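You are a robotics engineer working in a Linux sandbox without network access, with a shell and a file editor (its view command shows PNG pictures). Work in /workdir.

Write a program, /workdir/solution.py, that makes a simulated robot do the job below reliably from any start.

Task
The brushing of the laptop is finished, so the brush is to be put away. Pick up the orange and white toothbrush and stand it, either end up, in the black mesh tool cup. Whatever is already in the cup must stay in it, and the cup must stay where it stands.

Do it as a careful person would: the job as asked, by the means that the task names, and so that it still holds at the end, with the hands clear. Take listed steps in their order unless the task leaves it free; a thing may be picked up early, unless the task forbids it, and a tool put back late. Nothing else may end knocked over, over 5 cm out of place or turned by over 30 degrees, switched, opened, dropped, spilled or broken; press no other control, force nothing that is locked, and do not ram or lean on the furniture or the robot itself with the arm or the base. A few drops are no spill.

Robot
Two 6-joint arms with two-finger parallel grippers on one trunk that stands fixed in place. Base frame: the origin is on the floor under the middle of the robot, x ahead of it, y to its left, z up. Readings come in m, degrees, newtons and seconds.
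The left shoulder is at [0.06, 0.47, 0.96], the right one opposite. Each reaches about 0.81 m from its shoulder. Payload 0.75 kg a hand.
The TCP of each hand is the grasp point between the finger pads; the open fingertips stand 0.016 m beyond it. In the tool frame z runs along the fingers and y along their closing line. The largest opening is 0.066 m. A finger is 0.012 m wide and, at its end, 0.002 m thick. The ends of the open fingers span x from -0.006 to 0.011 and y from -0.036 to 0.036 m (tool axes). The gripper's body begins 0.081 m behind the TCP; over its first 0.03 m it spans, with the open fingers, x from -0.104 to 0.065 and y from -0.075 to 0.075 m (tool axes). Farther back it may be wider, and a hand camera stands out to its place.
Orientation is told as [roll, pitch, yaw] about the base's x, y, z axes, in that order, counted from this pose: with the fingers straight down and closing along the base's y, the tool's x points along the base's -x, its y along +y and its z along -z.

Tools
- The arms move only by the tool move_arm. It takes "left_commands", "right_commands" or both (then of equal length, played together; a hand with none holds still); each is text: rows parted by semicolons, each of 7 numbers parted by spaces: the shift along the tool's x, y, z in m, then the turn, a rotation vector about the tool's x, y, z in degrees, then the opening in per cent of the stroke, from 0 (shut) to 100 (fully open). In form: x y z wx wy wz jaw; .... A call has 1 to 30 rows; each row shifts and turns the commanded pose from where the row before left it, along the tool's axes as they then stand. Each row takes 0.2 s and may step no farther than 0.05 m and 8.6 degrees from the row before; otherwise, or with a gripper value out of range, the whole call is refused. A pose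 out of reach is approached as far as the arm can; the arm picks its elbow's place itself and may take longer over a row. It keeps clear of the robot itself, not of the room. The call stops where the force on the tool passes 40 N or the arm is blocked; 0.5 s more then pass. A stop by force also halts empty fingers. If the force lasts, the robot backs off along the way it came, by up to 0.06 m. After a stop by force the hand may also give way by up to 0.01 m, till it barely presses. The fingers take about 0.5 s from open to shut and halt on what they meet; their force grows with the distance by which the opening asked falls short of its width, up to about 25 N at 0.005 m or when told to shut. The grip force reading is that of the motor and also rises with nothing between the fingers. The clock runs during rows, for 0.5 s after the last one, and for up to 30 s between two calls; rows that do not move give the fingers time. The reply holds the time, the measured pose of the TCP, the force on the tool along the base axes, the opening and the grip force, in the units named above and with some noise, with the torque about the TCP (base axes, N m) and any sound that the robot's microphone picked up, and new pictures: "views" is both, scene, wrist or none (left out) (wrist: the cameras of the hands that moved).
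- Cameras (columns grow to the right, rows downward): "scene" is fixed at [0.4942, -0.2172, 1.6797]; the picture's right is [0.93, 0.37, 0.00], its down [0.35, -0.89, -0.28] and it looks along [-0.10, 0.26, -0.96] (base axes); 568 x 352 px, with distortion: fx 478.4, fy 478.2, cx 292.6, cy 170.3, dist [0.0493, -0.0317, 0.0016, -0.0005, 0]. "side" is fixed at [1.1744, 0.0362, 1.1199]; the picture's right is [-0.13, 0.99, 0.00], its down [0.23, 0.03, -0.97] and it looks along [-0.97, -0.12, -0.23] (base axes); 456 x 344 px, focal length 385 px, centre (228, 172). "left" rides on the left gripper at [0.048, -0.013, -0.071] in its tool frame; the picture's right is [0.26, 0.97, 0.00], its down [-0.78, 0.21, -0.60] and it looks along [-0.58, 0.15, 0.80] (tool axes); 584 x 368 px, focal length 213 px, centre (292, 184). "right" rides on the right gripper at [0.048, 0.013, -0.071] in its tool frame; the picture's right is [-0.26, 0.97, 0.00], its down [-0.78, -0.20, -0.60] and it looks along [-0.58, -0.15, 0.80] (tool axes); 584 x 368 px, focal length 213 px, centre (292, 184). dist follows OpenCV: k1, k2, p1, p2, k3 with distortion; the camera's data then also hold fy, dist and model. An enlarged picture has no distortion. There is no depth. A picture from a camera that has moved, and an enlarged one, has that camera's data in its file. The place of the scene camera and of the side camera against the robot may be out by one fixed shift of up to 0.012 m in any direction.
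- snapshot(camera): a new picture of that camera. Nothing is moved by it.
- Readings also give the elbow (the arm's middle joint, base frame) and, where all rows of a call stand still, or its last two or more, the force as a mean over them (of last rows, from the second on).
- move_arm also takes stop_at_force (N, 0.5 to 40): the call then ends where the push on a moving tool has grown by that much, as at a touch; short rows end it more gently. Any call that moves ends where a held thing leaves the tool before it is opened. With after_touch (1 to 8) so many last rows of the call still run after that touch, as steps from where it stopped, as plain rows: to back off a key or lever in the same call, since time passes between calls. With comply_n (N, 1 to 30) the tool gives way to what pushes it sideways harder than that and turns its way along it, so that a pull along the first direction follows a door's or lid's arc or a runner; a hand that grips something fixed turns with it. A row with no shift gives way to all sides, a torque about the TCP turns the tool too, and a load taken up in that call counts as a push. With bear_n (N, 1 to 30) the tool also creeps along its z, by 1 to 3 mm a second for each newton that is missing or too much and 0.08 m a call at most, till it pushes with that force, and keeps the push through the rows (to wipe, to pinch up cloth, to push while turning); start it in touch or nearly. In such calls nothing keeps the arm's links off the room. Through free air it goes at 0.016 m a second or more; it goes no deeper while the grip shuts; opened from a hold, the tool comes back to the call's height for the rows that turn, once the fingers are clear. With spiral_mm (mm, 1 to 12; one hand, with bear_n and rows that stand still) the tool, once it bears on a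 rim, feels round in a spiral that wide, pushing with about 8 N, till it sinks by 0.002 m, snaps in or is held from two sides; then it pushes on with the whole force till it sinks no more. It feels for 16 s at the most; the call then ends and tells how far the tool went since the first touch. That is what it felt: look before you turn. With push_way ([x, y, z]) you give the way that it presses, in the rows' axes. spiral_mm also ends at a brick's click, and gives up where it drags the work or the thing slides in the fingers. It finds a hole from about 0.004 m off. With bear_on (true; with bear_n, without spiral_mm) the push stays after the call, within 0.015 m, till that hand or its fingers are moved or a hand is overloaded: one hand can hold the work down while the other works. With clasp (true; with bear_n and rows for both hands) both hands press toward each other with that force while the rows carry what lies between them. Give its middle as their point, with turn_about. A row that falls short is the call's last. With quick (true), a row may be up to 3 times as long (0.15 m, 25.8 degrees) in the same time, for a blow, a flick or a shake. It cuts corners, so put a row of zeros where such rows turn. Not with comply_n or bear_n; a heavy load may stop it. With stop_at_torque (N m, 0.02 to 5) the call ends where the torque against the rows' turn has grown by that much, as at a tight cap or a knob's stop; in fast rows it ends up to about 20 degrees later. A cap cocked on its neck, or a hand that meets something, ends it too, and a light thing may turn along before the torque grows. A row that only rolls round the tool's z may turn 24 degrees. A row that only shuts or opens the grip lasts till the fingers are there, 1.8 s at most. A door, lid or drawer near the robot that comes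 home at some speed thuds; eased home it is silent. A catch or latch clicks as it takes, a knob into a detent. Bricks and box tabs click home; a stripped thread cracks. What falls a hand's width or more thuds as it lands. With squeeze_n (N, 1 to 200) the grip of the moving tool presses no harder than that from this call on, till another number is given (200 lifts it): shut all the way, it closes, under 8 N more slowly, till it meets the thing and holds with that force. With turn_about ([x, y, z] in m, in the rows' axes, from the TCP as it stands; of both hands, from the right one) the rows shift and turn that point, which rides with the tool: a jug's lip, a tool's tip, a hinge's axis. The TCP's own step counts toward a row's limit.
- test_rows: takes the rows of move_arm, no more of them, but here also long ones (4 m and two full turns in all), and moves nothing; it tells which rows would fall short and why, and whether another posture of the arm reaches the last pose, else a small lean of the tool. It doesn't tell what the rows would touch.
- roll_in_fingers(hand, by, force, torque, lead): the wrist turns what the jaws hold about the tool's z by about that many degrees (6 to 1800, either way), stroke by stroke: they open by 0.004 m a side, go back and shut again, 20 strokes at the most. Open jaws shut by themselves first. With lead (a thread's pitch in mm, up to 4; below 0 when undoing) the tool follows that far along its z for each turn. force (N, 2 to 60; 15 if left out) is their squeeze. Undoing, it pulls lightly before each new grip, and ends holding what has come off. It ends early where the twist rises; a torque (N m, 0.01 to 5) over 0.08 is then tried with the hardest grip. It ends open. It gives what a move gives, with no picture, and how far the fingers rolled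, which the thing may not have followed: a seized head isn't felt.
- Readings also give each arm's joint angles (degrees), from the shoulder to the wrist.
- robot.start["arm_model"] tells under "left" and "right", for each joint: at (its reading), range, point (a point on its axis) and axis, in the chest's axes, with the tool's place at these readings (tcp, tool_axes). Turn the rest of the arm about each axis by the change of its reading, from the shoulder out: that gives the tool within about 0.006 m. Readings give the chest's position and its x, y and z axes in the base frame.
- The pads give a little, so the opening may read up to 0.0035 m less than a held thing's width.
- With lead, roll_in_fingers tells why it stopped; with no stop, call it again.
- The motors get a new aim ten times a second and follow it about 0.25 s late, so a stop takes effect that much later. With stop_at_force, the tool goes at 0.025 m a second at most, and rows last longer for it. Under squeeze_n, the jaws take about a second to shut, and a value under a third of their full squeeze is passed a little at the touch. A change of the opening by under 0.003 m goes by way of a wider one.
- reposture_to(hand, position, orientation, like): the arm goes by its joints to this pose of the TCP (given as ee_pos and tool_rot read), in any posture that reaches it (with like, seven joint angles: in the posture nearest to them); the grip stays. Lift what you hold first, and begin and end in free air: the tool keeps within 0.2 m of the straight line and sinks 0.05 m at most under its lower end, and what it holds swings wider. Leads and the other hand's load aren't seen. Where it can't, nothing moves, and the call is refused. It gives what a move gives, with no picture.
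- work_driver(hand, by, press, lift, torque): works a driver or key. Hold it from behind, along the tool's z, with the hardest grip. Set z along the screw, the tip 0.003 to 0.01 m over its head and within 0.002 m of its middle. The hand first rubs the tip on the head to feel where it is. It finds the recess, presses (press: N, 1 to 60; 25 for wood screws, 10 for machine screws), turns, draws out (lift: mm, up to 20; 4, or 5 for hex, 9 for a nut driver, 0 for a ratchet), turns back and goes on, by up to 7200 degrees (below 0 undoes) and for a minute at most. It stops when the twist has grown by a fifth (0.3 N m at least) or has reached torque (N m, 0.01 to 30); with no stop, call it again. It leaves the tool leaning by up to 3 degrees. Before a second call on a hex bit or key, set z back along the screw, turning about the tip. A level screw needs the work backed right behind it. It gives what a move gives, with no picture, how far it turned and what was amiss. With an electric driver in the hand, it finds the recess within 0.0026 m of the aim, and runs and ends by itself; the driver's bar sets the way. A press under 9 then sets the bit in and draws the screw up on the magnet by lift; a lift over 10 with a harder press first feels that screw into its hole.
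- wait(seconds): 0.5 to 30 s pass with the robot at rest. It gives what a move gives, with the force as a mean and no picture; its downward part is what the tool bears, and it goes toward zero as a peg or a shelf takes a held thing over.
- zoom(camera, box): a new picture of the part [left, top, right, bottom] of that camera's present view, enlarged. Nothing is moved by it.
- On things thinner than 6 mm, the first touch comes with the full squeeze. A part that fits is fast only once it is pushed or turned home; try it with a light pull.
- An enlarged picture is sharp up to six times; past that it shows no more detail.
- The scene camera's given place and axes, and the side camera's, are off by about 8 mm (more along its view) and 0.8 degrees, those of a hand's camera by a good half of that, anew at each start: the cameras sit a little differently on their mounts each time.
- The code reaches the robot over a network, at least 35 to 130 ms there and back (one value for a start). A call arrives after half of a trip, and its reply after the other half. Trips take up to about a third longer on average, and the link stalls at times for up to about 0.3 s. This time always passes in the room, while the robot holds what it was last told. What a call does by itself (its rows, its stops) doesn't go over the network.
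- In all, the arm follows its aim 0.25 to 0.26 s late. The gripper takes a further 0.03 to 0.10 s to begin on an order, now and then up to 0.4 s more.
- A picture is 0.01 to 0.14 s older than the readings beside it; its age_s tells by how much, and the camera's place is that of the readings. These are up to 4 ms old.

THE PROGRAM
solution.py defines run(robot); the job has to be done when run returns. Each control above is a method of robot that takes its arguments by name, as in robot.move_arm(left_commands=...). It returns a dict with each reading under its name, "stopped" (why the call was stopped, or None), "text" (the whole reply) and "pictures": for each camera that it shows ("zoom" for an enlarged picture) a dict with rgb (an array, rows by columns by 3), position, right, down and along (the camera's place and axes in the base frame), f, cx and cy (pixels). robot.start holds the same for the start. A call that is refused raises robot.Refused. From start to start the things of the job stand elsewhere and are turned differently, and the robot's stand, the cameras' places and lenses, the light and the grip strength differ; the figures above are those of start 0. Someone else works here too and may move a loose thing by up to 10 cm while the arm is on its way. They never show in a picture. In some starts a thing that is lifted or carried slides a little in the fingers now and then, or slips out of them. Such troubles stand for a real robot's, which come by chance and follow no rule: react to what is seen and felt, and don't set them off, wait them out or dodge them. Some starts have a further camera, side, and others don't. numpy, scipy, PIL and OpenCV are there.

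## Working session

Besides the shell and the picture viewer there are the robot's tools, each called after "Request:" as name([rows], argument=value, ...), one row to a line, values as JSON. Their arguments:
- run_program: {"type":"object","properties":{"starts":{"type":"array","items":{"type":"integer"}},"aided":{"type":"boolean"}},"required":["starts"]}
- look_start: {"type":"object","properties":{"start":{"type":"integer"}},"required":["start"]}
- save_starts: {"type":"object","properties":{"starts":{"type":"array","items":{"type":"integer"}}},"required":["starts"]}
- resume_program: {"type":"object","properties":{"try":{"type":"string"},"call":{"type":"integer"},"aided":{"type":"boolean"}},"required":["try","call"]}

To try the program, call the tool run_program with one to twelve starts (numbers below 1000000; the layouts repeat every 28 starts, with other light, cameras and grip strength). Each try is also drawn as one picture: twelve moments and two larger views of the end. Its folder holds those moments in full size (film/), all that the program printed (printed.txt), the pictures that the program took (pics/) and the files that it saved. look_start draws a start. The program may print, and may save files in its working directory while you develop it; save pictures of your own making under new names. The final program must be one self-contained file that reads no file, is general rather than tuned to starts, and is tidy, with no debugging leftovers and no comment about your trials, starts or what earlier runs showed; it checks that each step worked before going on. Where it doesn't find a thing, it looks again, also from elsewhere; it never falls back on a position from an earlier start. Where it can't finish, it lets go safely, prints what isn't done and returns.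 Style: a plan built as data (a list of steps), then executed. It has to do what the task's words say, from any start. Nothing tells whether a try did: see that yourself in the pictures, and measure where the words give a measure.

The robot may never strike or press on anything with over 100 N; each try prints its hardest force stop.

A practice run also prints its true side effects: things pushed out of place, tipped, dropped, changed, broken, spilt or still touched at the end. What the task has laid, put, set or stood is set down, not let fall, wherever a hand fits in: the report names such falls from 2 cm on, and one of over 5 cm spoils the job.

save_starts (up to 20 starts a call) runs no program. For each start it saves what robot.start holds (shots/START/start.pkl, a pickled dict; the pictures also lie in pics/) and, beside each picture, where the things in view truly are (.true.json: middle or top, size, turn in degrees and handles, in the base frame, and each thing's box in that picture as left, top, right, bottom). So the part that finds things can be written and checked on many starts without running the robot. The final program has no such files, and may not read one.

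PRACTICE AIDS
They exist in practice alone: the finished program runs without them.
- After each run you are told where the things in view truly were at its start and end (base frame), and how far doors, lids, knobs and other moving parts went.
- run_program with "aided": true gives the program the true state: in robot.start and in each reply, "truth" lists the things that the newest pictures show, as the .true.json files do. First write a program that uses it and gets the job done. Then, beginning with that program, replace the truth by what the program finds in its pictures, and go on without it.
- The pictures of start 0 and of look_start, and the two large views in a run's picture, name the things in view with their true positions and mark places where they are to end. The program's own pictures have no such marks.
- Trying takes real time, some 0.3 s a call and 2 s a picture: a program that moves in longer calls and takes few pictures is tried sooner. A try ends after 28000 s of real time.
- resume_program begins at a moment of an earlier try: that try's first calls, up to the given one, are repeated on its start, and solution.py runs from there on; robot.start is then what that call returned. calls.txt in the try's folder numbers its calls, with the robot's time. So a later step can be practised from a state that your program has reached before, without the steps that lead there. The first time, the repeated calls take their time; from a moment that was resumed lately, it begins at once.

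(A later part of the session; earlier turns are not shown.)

Request:
run_program(starts=[32,33,36,43,55,62,67,73], aided=true)

```text
start 32: the program ran to its end; ended at 81 s after 59 calls; force stops 0; side effects: none; picture: runs/009_start32/film.png
truly, at the start (base frame, m): orange toothbrush middle [0.57, 0.039, 0.777], turned 175.0 degrees; mesh tool cup middle [0.53, -0.13, 0.82], turned -90.0 degrees; teal precision screwdriver middle [0.524, -0.146, 0.84], turned -98.0 degrees; grey precision screwdriver middle [0.54, -0.123, 0.83], turned -143.0 degrees; wad of old tape middle [0.519, -0.211, 0.775]; right click key middle [0.49, 0.227, 0.787], slid to -0.0 (shut 0.0, open 0.001); right arrow key middle [0.547, 0.106, 0.787], slid to -0.0 (shut 0.0, open 0.001); down arrow key middle [0.548, 0.126, 0.787], slid to -0.0 (shut 0.0, open 0.001); left arrow key middle [0.548, 0.146, 0.787], slid to -0.0 (shut 0.0, open 0.001); touchpad middle [0.518, 0.246, 0.787], slid to -0.0 (shut 0.0, open 0.001); page down key middle [0.559, 0.105, 0.787], slid to -0.0 (shut 0.0, open 0.001); up arrow key middle [0.56, 0.125, 0.787], slid to -0.0 (shut 0.0, open 0.001); page up key middle [0.56, 0.146, 0.787], slid to -0.0 (shut 0.0, open 0.001); right ctrl key middle [0.558, 0.165, 0.787], slid to -0.0 (shut 0.0, open 0.001); menu key middle [0.559, 0.183, 0.787], slid to -0.0 (shut 0.0, open 0.001); right alt key middle [0.559, 0.199, 0.787], slid to -0.0 (shut 0.0, open 0.001)
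truly, at the end (base frame, m): orange toothbrush middle [0.502, -0.132, 0.855], turned -125.0 degrees; mesh tool cup middle [0.53, -0.13, 0.82], turned -90.0 degrees; row of bristles middle [0.473, -0.175, 0.93], turned to 0.0 degrees (shut -55.0, open 55.0); row of bristles middle [0.474, -0.173, 0.928], turned to 0.0 degrees (shut -55.0, open 55.0); row of bristles middle [0.475, -0.172, 0.925], turned to 0.0 degrees (shut -55.0, open 55.0); row of bristles middle [0.476, -0.171, 0.923], turned to 0.0 degrees (shut -55.0, open 55.0); row of bristles middle [0.477, -0.169, 0.92], turned to 0.0 degrees (shut -55.0, open 55.0); row of bristles middle [0.478, -0.168, 0.918], turned to 0.0 degrees (shut -55.0, open 55.0); row of bristles middle [0.479, -0.166, 0.915], turned to 0.0 degrees (shut -55.0, open 55.0); row of bristles middle [0.48, -0.165, 0.913], turned to 0.0 degrees (shut -55.0, open 55.0); row of bristles middle [0.481, -0.164, 0.91], turned to 0.0 degrees (shut -55.0, open 55.0); teal precision screwdriver middle [0.524, -0.146, 0.84], turned -98.0 degrees; right click key middle [0.49, 0.227, 0.787], slid to -0.0 (shut 0.0, open 0.001); touchpad middle [0.518, 0.246, 0.787], slid to -0.0 (shut 0.0, open 0.001); wad of old tape middle [0.519, -0.211, 0.775]; grey precision screwdriver middle [0.541, -0.123, 0.83], turned -142.0 degrees
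truly, parts that move: right click key slides from 0 (shut) to 1 (open) mm: -0 at the start, -0 to -0 on the way, -0 at the end; right arrow key slides from 0 (shut) to 1 (open) mm: -0 at the start, -0 to -0 on the way, -0 at the end; down arrow key slides from 0 (shut) to 1 (open) mm: -0 at the start, -0 to -0 on the way, -0 at the end; left arrow key slides from 0 (shut) to 1 (open) mm: -0 at the start, -0 to -0 on the way, -0 at the end; touchpad slides from 0 (shut) to 1 (open) mm: -0 at the start, -0 to -0 on the way, -0 at the end; page down key slides from 0 (shut) to 1 (open) mm: -0 at the start, -0 to -0 on the way, -0 at the end; up arrow key slides from 0 (shut) to 1 (open) mm: -0 at the start, -0 to -0 on the way, -0 at the end; page up key slides from 0 (shut) to 1 (open) mm: -0 at the start, -0 to -0 on the way, -0 at the end
The toothbrush stands in the cup.

start 33: the program ran to its end; ended at 81 s after 66 calls; force stops 0; side effects: none; picture: runs/009_start33/film.png
truly, at the start (base frame, m): orange toothbrush middle [0.535, -0.027, 0.779], turned -180.0 degrees; mesh tool cup middle [0.53, -0.13, 0.82], turned -90.0 degrees; teal precision screwdriver middle [0.524, -0.146, 0.84], turned -98.0 degrees; grey precision screwdriver middle [0.54, -0.123, 0.83], turned -143.0 degrees; right click key middle [0.49, 0.227, 0.787], slid to -0.0 (shut 0.0, open 0.001); right arrow key middle [0.547, 0.106, 0.787], slid to -0.0 (shut 0.0, open 0.001); down arrow key middle [0.548, 0.126, 0.787], slid to -0.0 (shut 0.0, open 0.001); left arrow key middle [0.548, 0.146, 0.787], slid to -0.0 (shut 0.0, open 0.001); page down key middle [0.559, 0.105, 0.787], slid to -0.0 (shut 0.0, open 0.001); up arrow key middle [0.56, 0.125,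 0.787], slid to -0.0 (shut 0.0, open 0.001); page up key middle [0.56, 0.146, 0.787], slid to -0.0 (shut 0.0, open 0.001); touchpad middle [0.518, 0.246, 0.787], slid to -0.0 (shut 0.0, open 0.001); right ctrl key middle [0.558, 0.165, 0.787], slid to -0.0 (shut 0.0, open 0.001); menu key middle [0.559, 0.183, 0.787], slid to -0.0 (shut 0.0, open 0.001); right shift key middle [0.575, 0.119, 0.787], slid to -0.0 (shut 0.0, open 0.001); right alt key middle [0.559, 0.199, 0.787], slid to -0.0 (shut 0.0, open 0.001)
truly, at the end (base frame, m): orange toothbrush middle [0.503, -0.111, 0.863], turned 145.0 degrees; mesh tool cup middle [0.53, -0.13, 0.82], turned -90.0 degrees; row of bristles middle [0.481, -0.095, 0.951], turned to 0.0 degrees (shut -55.0, open 55.0); row of bristles middle [0.482, -0.096, 0.948], turned to 0.0 degrees (shut -55.0, open 55.0); row of bristles middle [0.483, -0.096, 0.945], turned to 0.0 degrees (shut -55.0, open 55.0); row of bristles middle [0.484, -0.097, 0.942], turned to 0.0 degrees (shut -55.0, open 55.0); row of bristles middle [0.484, -0.097, 0.939], turned to 0.0 degrees (shut -55.0, open 55.0); row of bristles middle [0.485, -0.098, 0.936], turned to 0.0 degrees (shut -55.0, open 55.0); row of bristles middle [0.486, -0.098, 0.933], turned to 0.0 degrees (shut -55.0, open 55.0); row of bristles middle [0.488, -0.099, 0.928], turned to 0.0 degrees (shut -55.0, open 55.0); teal precision screwdriver middle [0.524, -0.146, 0.84], turned -98.0 degrees; right click key middle [0.49, 0.227, 0.787], slid to -0.0 (shut 0.0, open 0.001); touchpad middle [0.518, 0.246, 0.787], slid to -0.0 (shut 0.0, open 0.001); wad of old tape middle [0.5, -0.48, 0.775]; home key middle [0.562, 0.314, 0.787], slid to -0.0 (shut 0.0, open 0.001); fn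 key middle [0.562, 0.329, 0.787], slid to -0.0 (shut 0.0, open 0.001)
truly, parts that move: right click key slides from 0 (shut) to 1 (open) mm: -0 at the start, -0 to -0 on the way, -0 at the end; right arrow key slides from 0 (shut) to 1 (open) mm: -0 at the start, -0 to -0 on the way, -0 at the end; down arrow key slides from 0 (shut) to 1 (open) mm: -0 at the start, -0 to -0 on the way, -0 at the end; left arrow key slides from 0 (shut) to 1 (open) mm: -0 at the start, -0 to -0 on the way, -0 at the end; page down key slides from 0 (shut) to 1 (open) mm: -0 at the start, -0 to -0 on the way, -0 at the end; up arrow key slides from 0 (shut) to 1 (open) mm: -0 at the start, -0 to -0 on the way, -0 at the end; page up key slides from 0 (shut) to 1 (open) mm: -0 at the start, -0 to -0 on the way, -0 at the end; touchpad slides from 0 (shut) to 1 (open) mm: -0 at the start, -0 to -0 on the way, -0 at the end
The toothbrush stands in the cup.

start 36: the program ran to its end; ended at 171 s after 110 calls; force stops 0; side effects: tool cup was pushed out of place; driver teal was pushed out of place; picture: runs/009_start36/film.png
truly, at the start (base frame, m): orange toothbrush middle [0.582, 0.047, 0.777], turned 8.0 degrees; mesh tool cup middle [0.58, -0.08, 0.82], turned -90.0 degrees; teal precision screwdriver middle [0.574, -0.096, 0.84], turned -98.0 degrees; grey precision screwdriver middle [0.59, -0.073, 0.83], turned -143.0 degrees; right click key middle [0.54, 0.277, 0.787], slid to -0.0 (shut 0.0, open 0.001); right arrow key middle [0.597, 0.156, 0.787], slid to -0.0 (shut 0.0, open 0.001); down arrow key middle [0.598, 0.176, 0.787], slid to -0.0 (shut 0.0, open 0.001); wad of old tape middle [0.569, -0.161, 0.775]; left arrow key middle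 [0.598, 0.196, 0.787], slid to -0.0 (shut 0.0, open 0.001); page down key middle [0.609, 0.155, 0.787], slid to -0.0 (shut 0.0, open 0.001); up arrow key middle [0.61, 0.175, 0.787], slid to -0.0 (shut 0.0, open 0.001); page up key middle [0.61, 0.196, 0.787], slid to -0.0 (shut 0.0, open 0.001); right ctrl key middle [0.608, 0.215, 0.787], slid to -0.0 (shut 0.0, open 0.001); touchpad middle [0.568, 0.296, 0.787], slid to -0.0 (shut 0.0, open 0.001); right shift key middle [0.625, 0.169, 0.787], slid to -0.0 (shut 0.0, open 0.001); menu key middle [0.609, 0.233, 0.787], slid to -0.0 (shut 0.0, open 0.001)
truly, at the end (base frame, m): orange toothbrush middle [0.573, 0.024, 0.852], turned 122.0 degrees; mesh tool cup middle [0.568, 0.042, 0.82], turned -70.0 degrees; right click key middle [0.54, 0.277, 0.787], slid to -0.0 (shut 0.0, open 0.001); touchpad middle [0.568, 0.296, 0.787], slid to -0.0 (shut 0.0, open 0.001); wad of old tape middle [0.55, -0.43, 0.775]; ink pad middle [0.445, -0.58, 0.76], turned -90.0 degrees; space key middle [0.61, 0.298, 0.787], slid to -0.0 (shut 0.0, open 0.001); left alt key middle [0.611, 0.347, 0.787], slid to -0.0 (shut 0.0, open 0.001); teal precision screwdriver middle [0.557, 0.048, 0.837], turned -125.0 degrees; home key middle [0.612, 0.364, 0.787], slid to -0.0 (shut 0.0, open 0.001); fn key middle [0.612, 0.379, 0.787], slid to -0.0 (shut 0.0, open 0.001); right alt key middle [0.609, 0.249, 0.787], slid to -0.0 (shut 0.0, open 0.001); left ctrl key middle [0.612, 0.398, 0.787], slid to -0.0 (shut 0.0, open 0.001)
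truly, parts that move: right click key slides from 0 (shut) to 1 (open) mm: -0 at the start, -0 to -0 on the way, -0 at the end; right arrow key slides from 0 (shut) to 1 (open) mm: -0 at the start, -0 to -0 on the way, -0 at the end; down arrow key slides from 0 (shut) to 1 (open) mm: -0 at the start, -0 to -0 on the way, -0 at the end; left arrow key slides from 0 (shut) to 1 (open) mm: -0 at the start, -0 to -0 on the way, -0 at the end; page down key slides from 0 (shut) to 1 (open) mm: -0 at the start, -0 to -0 on the way, -0 at the end; up arrow key slides from 0 (shut) to 1 (open) mm: -0 at the start, -0 to -0 on the way, -0 at the end; page up key slides from 0 (shut) to 1 (open) mm: -0 at the start, -0 to -0 on the way, -0 at the end; right ctrl key slides from 0 (shut) to 1 (open) mm: -0 at the start, -0 to -0 on the way, -0 at the end
Could not guide the tip into the cup: the tip has not gone into the free part of the cup.
Could not set it on the floor of the cup: the brush has caught on something above the floor of the cup.
Could not set it on the floor of the cup: the brush has caught on something above the floor of the cup.
Could not guide the tip into the cup: the cup is no longer where it was.
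The toothbrush stands in the cup.

start 43: the program ran to its end; ended at 83 s after 63 calls; force stops 0; side effects: none; picture: runs/009_start43/film.png
truly, at the start (base frame, m): orange toothbrush middle [0.588, -0.006, 0.777], turned 14.0 degrees; mesh tool cup middle [0.53, -0.13, 0.82], turned -90.0 degrees; teal precision screwdriver middle [0.524, -0.146, 0.84], turned -98.0 degrees; grey precision screwdriver middle [0.54, -0.123, 0.83], turned -143.0 degrees; wad of old tape middle [0.519, -0.211, 0.775]; right click key middle [0.49, 0.227, 0.787], slid to -0.0 (shut 0.0, open 0.001); right arrow key middle [0.547, 0.106, 0.787], slid to -0.0 (shut 0.0, open 0.001); down arrow key middle [0.548, 0.126, 0.787], slid to -0.0 (shut 0.0, open 0.001); left arrow key middle [0.548, 0.146, 0.787], slid to -0.0 (shut 0.0, open 0.001); page down key middle [0.559, 0.105, 0.787], slid to -0.0 (shut 0.0, open 0.001); up arrow key middle [0.56, 0.125, 0.787], slid to -0.0 (shut 0.0, open 0.001); touchpad middle [0.518, 0.246, 0.787], slid to -0.0 (shut 0.0, open 0.001); page up key middle [0.56, 0.146, 0.787], slid to -0.0 (shut 0.0, open 0.001); right ctrl key middle [0.558, 0.165, 0.787], slid to -0.0 (shut 0.0, open 0.001); right shift key middle [0.575, 0.119, 0.787], slid to -0.0 (shut 0.0, open 0.001); slash key middle [0.576, 0.153, 0.787], slid to -0.0 (shut 0.0, open 0.001)
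truly, at the end (base frame, m): orange toothbrush middle [0.504, -0.128, 0.856], turned 0.0 degrees; mesh tool cup middle [0.53, -0.13, 0.82], turned -90.0 degrees; teal precision screwdriver middle [0.526, -0.144, 0.838], turned -99.0 degrees; right click key middle [0.49, 0.227, 0.787], slid to -0.0 (shut 0.0, open 0.001); touchpad middle [0.518, 0.246, 0.787], slid to -0.0 (shut 0.0, open 0.001); wad of old tape middle [0.5, -0.48, 0.775]; wad of old tape middle [0.519, -0.211, 0.775]; space key middle [0.56, 0.248, 0.787], slid to -0.0 (shut 0.0, open 0.001); grey precision screwdriver middle [0.543, -0.121, 0.831], turned -133.0 degrees; left shift key middle [0.58, 0.343, 0.787], slid to -0.0 (shut 0.0, open 0.001); letter b key middle [0.578, 0.245, 0.787], slid to -0.0 (shut 0.0, open 0.001); letter n key middle [0.577, 0.226, 0.787], slid to -0.0 (shut 0.0, open 0.001); open laptop middle [0.58, 0.227, 0.779], turned -91.0 degrees; caps lock key middle [0.597, 0.347, 0.787], slid to -0.0 (shut 0.0, open 0.001); right ctrl key middle [0.558, 0.165, 0.787], slid to -0.0 (shut 0.0, open 0.001); left arrow key middle [0.548, 0.146, 0.787], slid to -0.0 (shut 0.0, open 0.001)
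truly, parts that move: right click key slides from 0 (shut) to 1 (open) mm: -0 at the start, -0 to -0 on the way, -0 at the end; right arrow key slides from 0 (shut) to 1 (open) mm: -0 at the start, -0 to -0 on the way, -0 at the end; down arrow key slides from 0 (shut) to 1 (open) mm: -0 at the start, -0 to -0 on the way, -0 at the end; left arrow key slides from 0 (shut) to 1 (open) mm: -0 at the start, -0 to -0 on the way, -0 at the end; page down key slides from 0 (shut) to 1 (open) mm: -0 at the start, -0 to -0 on the way, -0 at the end; up arrow key slides from 0 (shut) to 1 (open) mm: -0 at the start, -0 to -0 on the way, -0 at the end; touchpad slides from 0 (shut) to 1 (open) mm: -0 at the start, -0 to -0 on the way, -0 at the end; page up key slides from 0 (shut) to 1 (open) mm: -0 at the start, -0 to -0 on the way, -0 at the end
The toothbrush stands in the cup.

start 55: the program ran to its end; ended at 83 s after 53 calls; force stops 0; side effects: none; picture: runs/009_start55/film.png
truly, at the start (base frame, m): orange toothbrush middle [0.589, 0.04, 0.779], turned 177.0 degrees; mesh tool cup middle [0.58, -0.13, 0.82], turned -90.0 degrees; right click key middle [0.54, 0.227, 0.787], slid to -0.0 (shut 0.0, open 0.001); teal precision screwdriver middle [0.574, -0.146, 0.84], turned -98.0 degrees; touchpad middle [0.568, 0.246, 0.787], slid to -0.0 (shut 0.0, open 0.001); down arrow key middle [0.598, 0.126, 0.787], slid to -0.0 (shut 0.0, open 0.001); left arrow key middle [0.598, 0.146, 0.787], slid to -0.0 (shut 0.0, open 0.001); right arrow key middle [0.597, 0.106, 0.787], slid to -0.0 (shut 0.0, open 0.001); right ctrl key middle [0.608, 0.165, 0.787], slid to -0.0 (shut 0.0, open 0.001); up arrow key middle [0.61, 0.125, 0.787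], slid to -0.0 (shut 0.0, open 0.001); page up key middle [0.61, 0.146, 0.787], slid to -0.0 (shut 0.0, open 0.001); page down key middle [0.609, 0.105, 0.787], slid to -0.0 (shut 0.0, open 0.001); menu key middle [0.609, 0.183, 0.787], slid to -0.0 (shut 0.0, open 0.001); right alt key middle [0.609, 0.199, 0.787], slid to -0.0 (shut 0.0, open 0.001); right shift key middle [0.625, 0.119, 0.787], slid to -0.0 (shut 0.0, open 0.001); slash key middle [0.626, 0.153, 0.787], slid to -0.0 (shut 0.0, open 0.001)
truly, at the end (base frame, m): orange toothbrush middle [0.551, -0.114, 0.863], turned 154.0 degrees; mesh tool cup middle [0.58, -0.13, 0.82], turned -90.0 degrees; row of bristles middle [0.527, -0.103, 0.95], turned to 0.0 degrees (shut -55.0, open 55.0); row of bristles middle [0.528, -0.104, 0.947], turned to 0.0 degrees (shut -55.0, open 55.0); row of bristles middle [0.528, -0.104, 0.945], turned to 0.0 degrees (shut -55.0, open 55.0); row of bristles middle [0.529, -0.105, 0.942], turned to 0.0 degrees (shut -55.0, open 55.0); row of bristles middle [0.53, -0.105, 0.939], turned to 0.0 degrees (shut -55.0, open 55.0); row of bristles middle [0.531, -0.105, 0.936], turned to 0.0 degrees (shut -55.0, open 55.0); row of bristles middle [0.532, -0.106, 0.933], turned to 0.0 degrees (shut -55.0, open 55.0); row of bristles middle [0.534, -0.107, 0.928], turned to 0.0 degrees (shut -55.0, open 55.0); teal precision screwdriver middle [0.574, -0.146, 0.84], turned -98.0 degrees; right click key middle [0.54, 0.227, 0.787], slid to -0.0 (shut 0.0, open 0.001); touchpad middle [0.568, 0.246, 0.787], slid to -0.0 (shut 0.0, open 0.001); wad of old tape middle [0.55, -0.48, 0.775]; wad of old tape middle [0.569, -0.211, 0.775]; grey precision screwdriver middle [0.591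, -0.123, 0.83], turned -142.0 degrees
truly, parts that move: right click key slides from 0 (shut) to 1 (open) mm: -0 at the start, -0 to -0 on the way, -0 at the end; touchpad slides from 0 (shut) to 1 (open) mm: -0 at the start, -0 to -0 on the way, -0 at the end; down arrow key slides from 0 (shut) to 1 (open) mm: -0 at the start, -0 to -0 on the way, -0 at the end; left arrow key slides from 0 (shut) to 1 (open) mm: -0 at the start, -0 to -0 on the way, -0 at the end; right arrow key slides from 0 (shut) to 1 (open) mm: -0 at the start, -0 to -0 on the way, -0 at the end; right ctrl key slides from 0 (shut) to 1 (open) mm: -0 at the start, -0 to -0 on the way, -0 at the end; up arrow key slides from 0 (shut) to 1 (open) mm: -0 at the start, -0 to -0 on the way, -0 at the end; page up key slides from 0 (shut) to 1 (open) mm: -0 at the start, -0 to -0 on the way, -0 at the end
The toothbrush stands in the cup.

start 62: the program ran to its end; ended at 82 s after 61 calls; force stops 0; side effects: none; picture: runs/009_start62/film.png
truly, at the start (base frame, m): orange toothbrush middle [0.592, -0.011, 0.777], turned 31.0 degrees; mesh tool cup middle [0.58, -0.13, 0.82], turned -90.0 degrees; teal precision screwdriver middle [0.574, -0.146, 0.84], turned -98.0 degrees; grey precision screwdriver middle [0.59, -0.123, 0.83], turned -143.0 degrees; wad of old tape middle [0.569, -0.211, 0.775]; wad of old tape middle [0.55, -0.48, 0.775]; right click key middle [0.54, 0.227, 0.787], slid to -0.0 (shut 0.0, open 0.001); right arrow key middle [0.597, 0.106, 0.787], slid to -0.0 (shut 0.0, open 0.001); down arrow key middle [0.598, 0.126, 0.787], slid to -0.0 (shut 0.0, open 0.001); touchpad middle [0.568, 0.246, 0.787], slid to -0.0 (shut 0.0, open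 0.001); left arrow key middle [0.598, 0.146, 0.787], slid to -0.0 (shut 0.0, open 0.001)
truly, at the end (base frame, m): orange toothbrush middle [0.555, -0.128, 0.856], turned -16.0 degrees; mesh tool cup middle [0.58, -0.13, 0.82], turned -90.0 degrees; teal precision screwdriver middle [0.576, -0.145, 0.838], turned -99.0 degrees; right click key middle [0.54, 0.227, 0.787], slid to -0.0 (shut 0.0, open 0.001); touchpad middle [0.568, 0.246, 0.787], slid to -0.0 (shut 0.0, open 0.001); wad of old tape middle [0.55, -0.48, 0.775]; wad of old tape middle [0.569, -0.211, 0.775]; fn key middle [0.612, 0.329, 0.787], slid to -0.0 (shut 0.0, open 0.001); home key middle [0.612, 0.314, 0.787], slid to -0.0 (shut 0.0, open 0.001); left ctrl key middle [0.612, 0.348, 0.787], slid to -0.0 (shut 0.0, open 0.001); left alt key middle [0.611, 0.297, 0.787], slid to -0.0 (shut 0.0, open 0.001); grey precision screwdriver middle [0.594, -0.123, 0.831], turned -144.0 degrees; space key middle [0.61, 0.248, 0.787], slid to -0.0 (shut 0.0, open 0.001)
truly, parts that move: right click key slides from 0 (shut) to 1 (open) mm: -0 at the start, -0 to -0 on the way, -0 at the end; right arrow key slides from 0 (shut) to 1 (open) mm: -0 at the start, -0 to -0 on the way, -0 at the end; down arrow key slides from 0 (shut) to 1 (open) mm: -0 at the start, -0 to -0 on the way, -0 at the end; touchpad slides from 0 (shut) to 1 (open) mm: -0 at the start, -0 to -0 on the way, -0 at the end; left arrow key slides from 0 (shut) to 1 (open) mm: -0 at the start, -0 to -0 on the way, -0 at the end; fn key slides from 0 (shut) to 1 (open) mm: -0 at the start, -0 to -0 on the way, -0 at the end; home key slides from 0 (shut) to 1 (open) mm: -0 at the start, -0 to -0 on the way, -0 at the end; left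 alt key slides from 0 (shut) to 1 (open) mm: -0 at the start, -0 to -0 on the way, -0 at the end
The toothbrush stands in the cup.

start 67: the program ran to its end; ended at 75 s after 55 calls; force stops 0; side effects: none; picture: runs/009_start67/film.png
truly, at the start (base frame, m): orange toothbrush middle [0.527, -0.036, 0.777], turned -18.0 degrees; mesh tool cup middle [0.53, -0.13, 0.82], turned -90.0 degrees; teal precision screwdriver middle [0.524, -0.146, 0.84], turned -98.0 degrees; grey precision screwdriver middle [0.54, -0.123, 0.83], turned -143.0 degrees; wad of old tape middle [0.519, -0.211, 0.775]; right click key middle [0.491, 0.227, 0.787], slid to -0.0 (shut 0.0, open 0.001); right arrow key middle [0.547, 0.105, 0.787], slid to -0.0 (shut 0.0, open 0.001); down arrow key middle [0.548, 0.126, 0.787], slid to -0.0 (shut 0.0, open 0.001); left arrow key middle [0.548, 0.146, 0.787], slid to -0.0 (shut 0.0, open 0.001); page down key middle [0.559, 0.105, 0.787], slid to -0.0 (shut 0.0, open 0.001); up arrow key middle [0.56, 0.125, 0.787], slid to -0.0 (shut 0.0, open 0.001); page up key middle [0.56, 0.146, 0.787], slid to -0.0 (shut 0.0, open 0.001); touchpad middle [0.518, 0.246, 0.787], slid to -0.0 (shut 0.0, open 0.001); right ctrl key middle [0.558, 0.165, 0.787], slid to -0.0 (shut 0.0, open 0.001); menu key middle [0.559, 0.183, 0.787], slid to -0.0 (shut 0.0, open 0.001); right shift key middle [0.575, 0.119, 0.787], slid to -0.0 (shut 0.0, open 0.001)
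truly, at the end (base frame, m): orange toothbrush middle [0.51, -0.112, 0.857], turned -31.0 degrees; mesh tool cup middle [0.53, -0.13, 0.82], turned -90.0 degrees; teal precision screwdriver middle [0.525, -0.145, 0.839], turned -94.0 degrees; right click key middle [0.491, 0.227, 0.787], slid to -0.0 (shut 0.0, open 0.001); touchpad middle [0.518, 0.246, 0.787], slid to -0.0 (shut 0.0, open 0.001); wad of old tape middle [0.5, -0.48, 0.775]; wad of old tape middle [0.519, -0.211, 0.775]; fn key middle [0.562, 0.329, 0.787], slid to -0.0 (shut 0.0, open 0.001); home key middle [0.562, 0.314, 0.787], slid to -0.0 (shut 0.0, open 0.001); left ctrl key middle [0.562, 0.348, 0.787], slid to -0.0 (shut 0.0, open 0.001); grey precision screwdriver middle [0.542, -0.122, 0.831], turned -138.0 degrees; left alt key middle [0.561, 0.297, 0.787], slid to -0.0 (shut 0.0, open 0.001); space key middle [0.56, 0.248, 0.787], slid to -0.0 (shut 0.0, open 0.001); letter z key middle [0.579, 0.319, 0.787], slid to -0.0 (shut 0.0, open 0.001); left shift key middle [0.58, 0.343, 0.787], slid to -0.0 (shut 0.0, open 0.001); letter x key middle [0.579, 0.3, 0.787], slid to -0.0 (shut 0.0, open 0.001)
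truly, parts that move: right click key slides from 0 (shut) to 1 (open) mm: -0 at the start, -0 to -0 on the way, -0 at the end; right arrow key slides from 0 (shut) to 1 (open) mm: -0 at the start, -0 to -0 on the way, -0 at the end; down arrow key slides from 0 (shut) to 1 (open) mm: -0 at the start, -0 to -0 on the way, -0 at the end; left arrow key slides from 0 (shut) to 1 (open) mm: -0 at the start, -0 to -0 on the way, -0 at the end; page down key slides from 0 (shut) to 1 (open) mm: -0 at the start, -0 to -0 on the way, -0 at the end; up arrow key slides from 0 (shut) to 1 (open) mm: -0 at the start, -0 to -0 on the way, -0 at the end; page up key slides from 0 (shut) to 1 (open) mm: -0 at the start, -0 to -0 on the way, -0 at the end; touchpad slides from 0 (shut) to 1 (open) mm: -0 at the start, -0 to -0 on the way, -0 at the end
The toothbrush stands in the cup.

start 73: the program ran to its end; ended at 69 s after 50 calls; force stops 0; side effects: none; picture: runs/009_start73/film.png
truly, at the start (base frame, m): orange toothbrush middle [0.553, -0.023, 0.777], turned 18.0 degrees; mesh tool cup middle [0.53, -0.13, 0.82], turned -90.0 degrees; teal precision screwdriver middle [0.524, -0.146, 0.84], turned -98.0 degrees; grey precision screwdriver middle [0.54, -0.123, 0.83], turned -143.0 degrees; wad of old tape middle [0.519, -0.211, 0.775]; right click key middle [0.49, 0.227, 0.787], slid to -0.0 (shut 0.0, open 0.001); right arrow key middle [0.547, 0.106, 0.787], slid to -0.0 (shut 0.0, open 0.001); down arrow key middle [0.548, 0.126, 0.787], slid to -0.0 (shut 0.0, open 0.001); left arrow key middle [0.548, 0.146, 0.787], slid to -0.0 (shut 0.0, open 0.001); page down key middle [0.559, 0.105, 0.787], slid to -0.0 (shut 0.0, open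 0.001); up arrow key middle [0.56, 0.125, 0.787], slid to -0.0 (shut 0.0, open 0.001); touchpad middle [0.518, 0.246, 0.787], slid to -0.0 (shut 0.0, open 0.001); page up key middle [0.56, 0.146, 0.787], slid to -0.0 (shut 0.0, open 0.001); right ctrl key middle [0.558, 0.165, 0.787], slid to -0.0 (shut 0.0, open 0.001); menu key middle [0.559, 0.183, 0.787], slid to -0.0 (shut 0.0, open 0.001); right shift key middle [0.575, 0.119, 0.787], slid to -0.0 (shut 0.0, open 0.001)
truly, at the end (base frame, m): orange toothbrush middle [0.509, -0.12, 0.856], turned -17.0 degrees; mesh tool cup middle [0.53, -0.13, 0.82], turned -90.0 degrees; teal precision screwdriver middle [0.525, -0.145, 0.839], turned -95.0 degrees; right click key middle [0.49, 0.227, 0.787], slid to -0.0 (shut 0.0, open 0.001); touchpad middle [0.518, 0.246, 0.787], slid to -0.0 (shut 0.0, open 0.001); fn key middle [0.562, 0.329, 0.787], slid to -0.0 (shut 0.0, open 0.001); home key middle [0.562, 0.314, 0.787], slid to -0.0 (shut 0.0, open 0.001); left ctrl key middle [0.562, 0.348, 0.787], slid to -0.0 (shut 0.0, open 0.001); left alt key middle [0.561, 0.297, 0.787], slid to -0.0 (shut 0.0, open 0.001); wad of old tape middle [0.519, -0.211, 0.775]; grey precision screwdriver middle [0.542, -0.122, 0.831], turned -140.0 degrees; space key middle [0.56, 0.248, 0.787], slid to -0.0 (shut 0.0, open 0.001); letter z key middle [0.579, 0.319, 0.787], slid to -0.0 (shut 0.0, open 0.001); left shift key middle [0.58, 0.343, 0.787], slid to -0.0 (shut 0.0, open 0.001); letter x key middle [0.579, 0.3, 0.787], slid to -0.0 (shut 0.0, open 0.001); letter c key middle [0.578, 0.282, 0.787], slid to -0.0 (shut 0.0, open 0.001)
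truly, parts that move: right click key slides from 0 (shut) to 1 (open) mm: -0 at the start, -0 to -0 on the way, -0 at the end; right arrow key slides from 0 (shut) to 1 (open) mm: -0 at the start, -0 to -0 on the way, -0 at the end; down arrow key slides from 0 (shut) to 1 (open) mm: -0 at the start, -0 to -0 on the way, -0 at the end; left arrow key slides from 0 (shut) to 1 (open) mm: -0 at the start, -0 to -0 on the way, -0 at the end; page down key slides from 0 (shut) to 1 (open) mm: -0 at the start, -0 to -0 on the way, -0 at the end; up arrow key slides from 0 (shut) to 1 (open) mm: -0 at the start, -0 to -0 on the way, -0 at the end; touchpad slides from 0 (shut) to 1 (open) mm: -0 at the start, -0 to -0 on the way, -0 at the end; page up key slides from 0 (shut) to 1 (open) mm: -0 at the start, -0 to -0 on the way, -0 at the end
The toothbrush stands in the cup.
```

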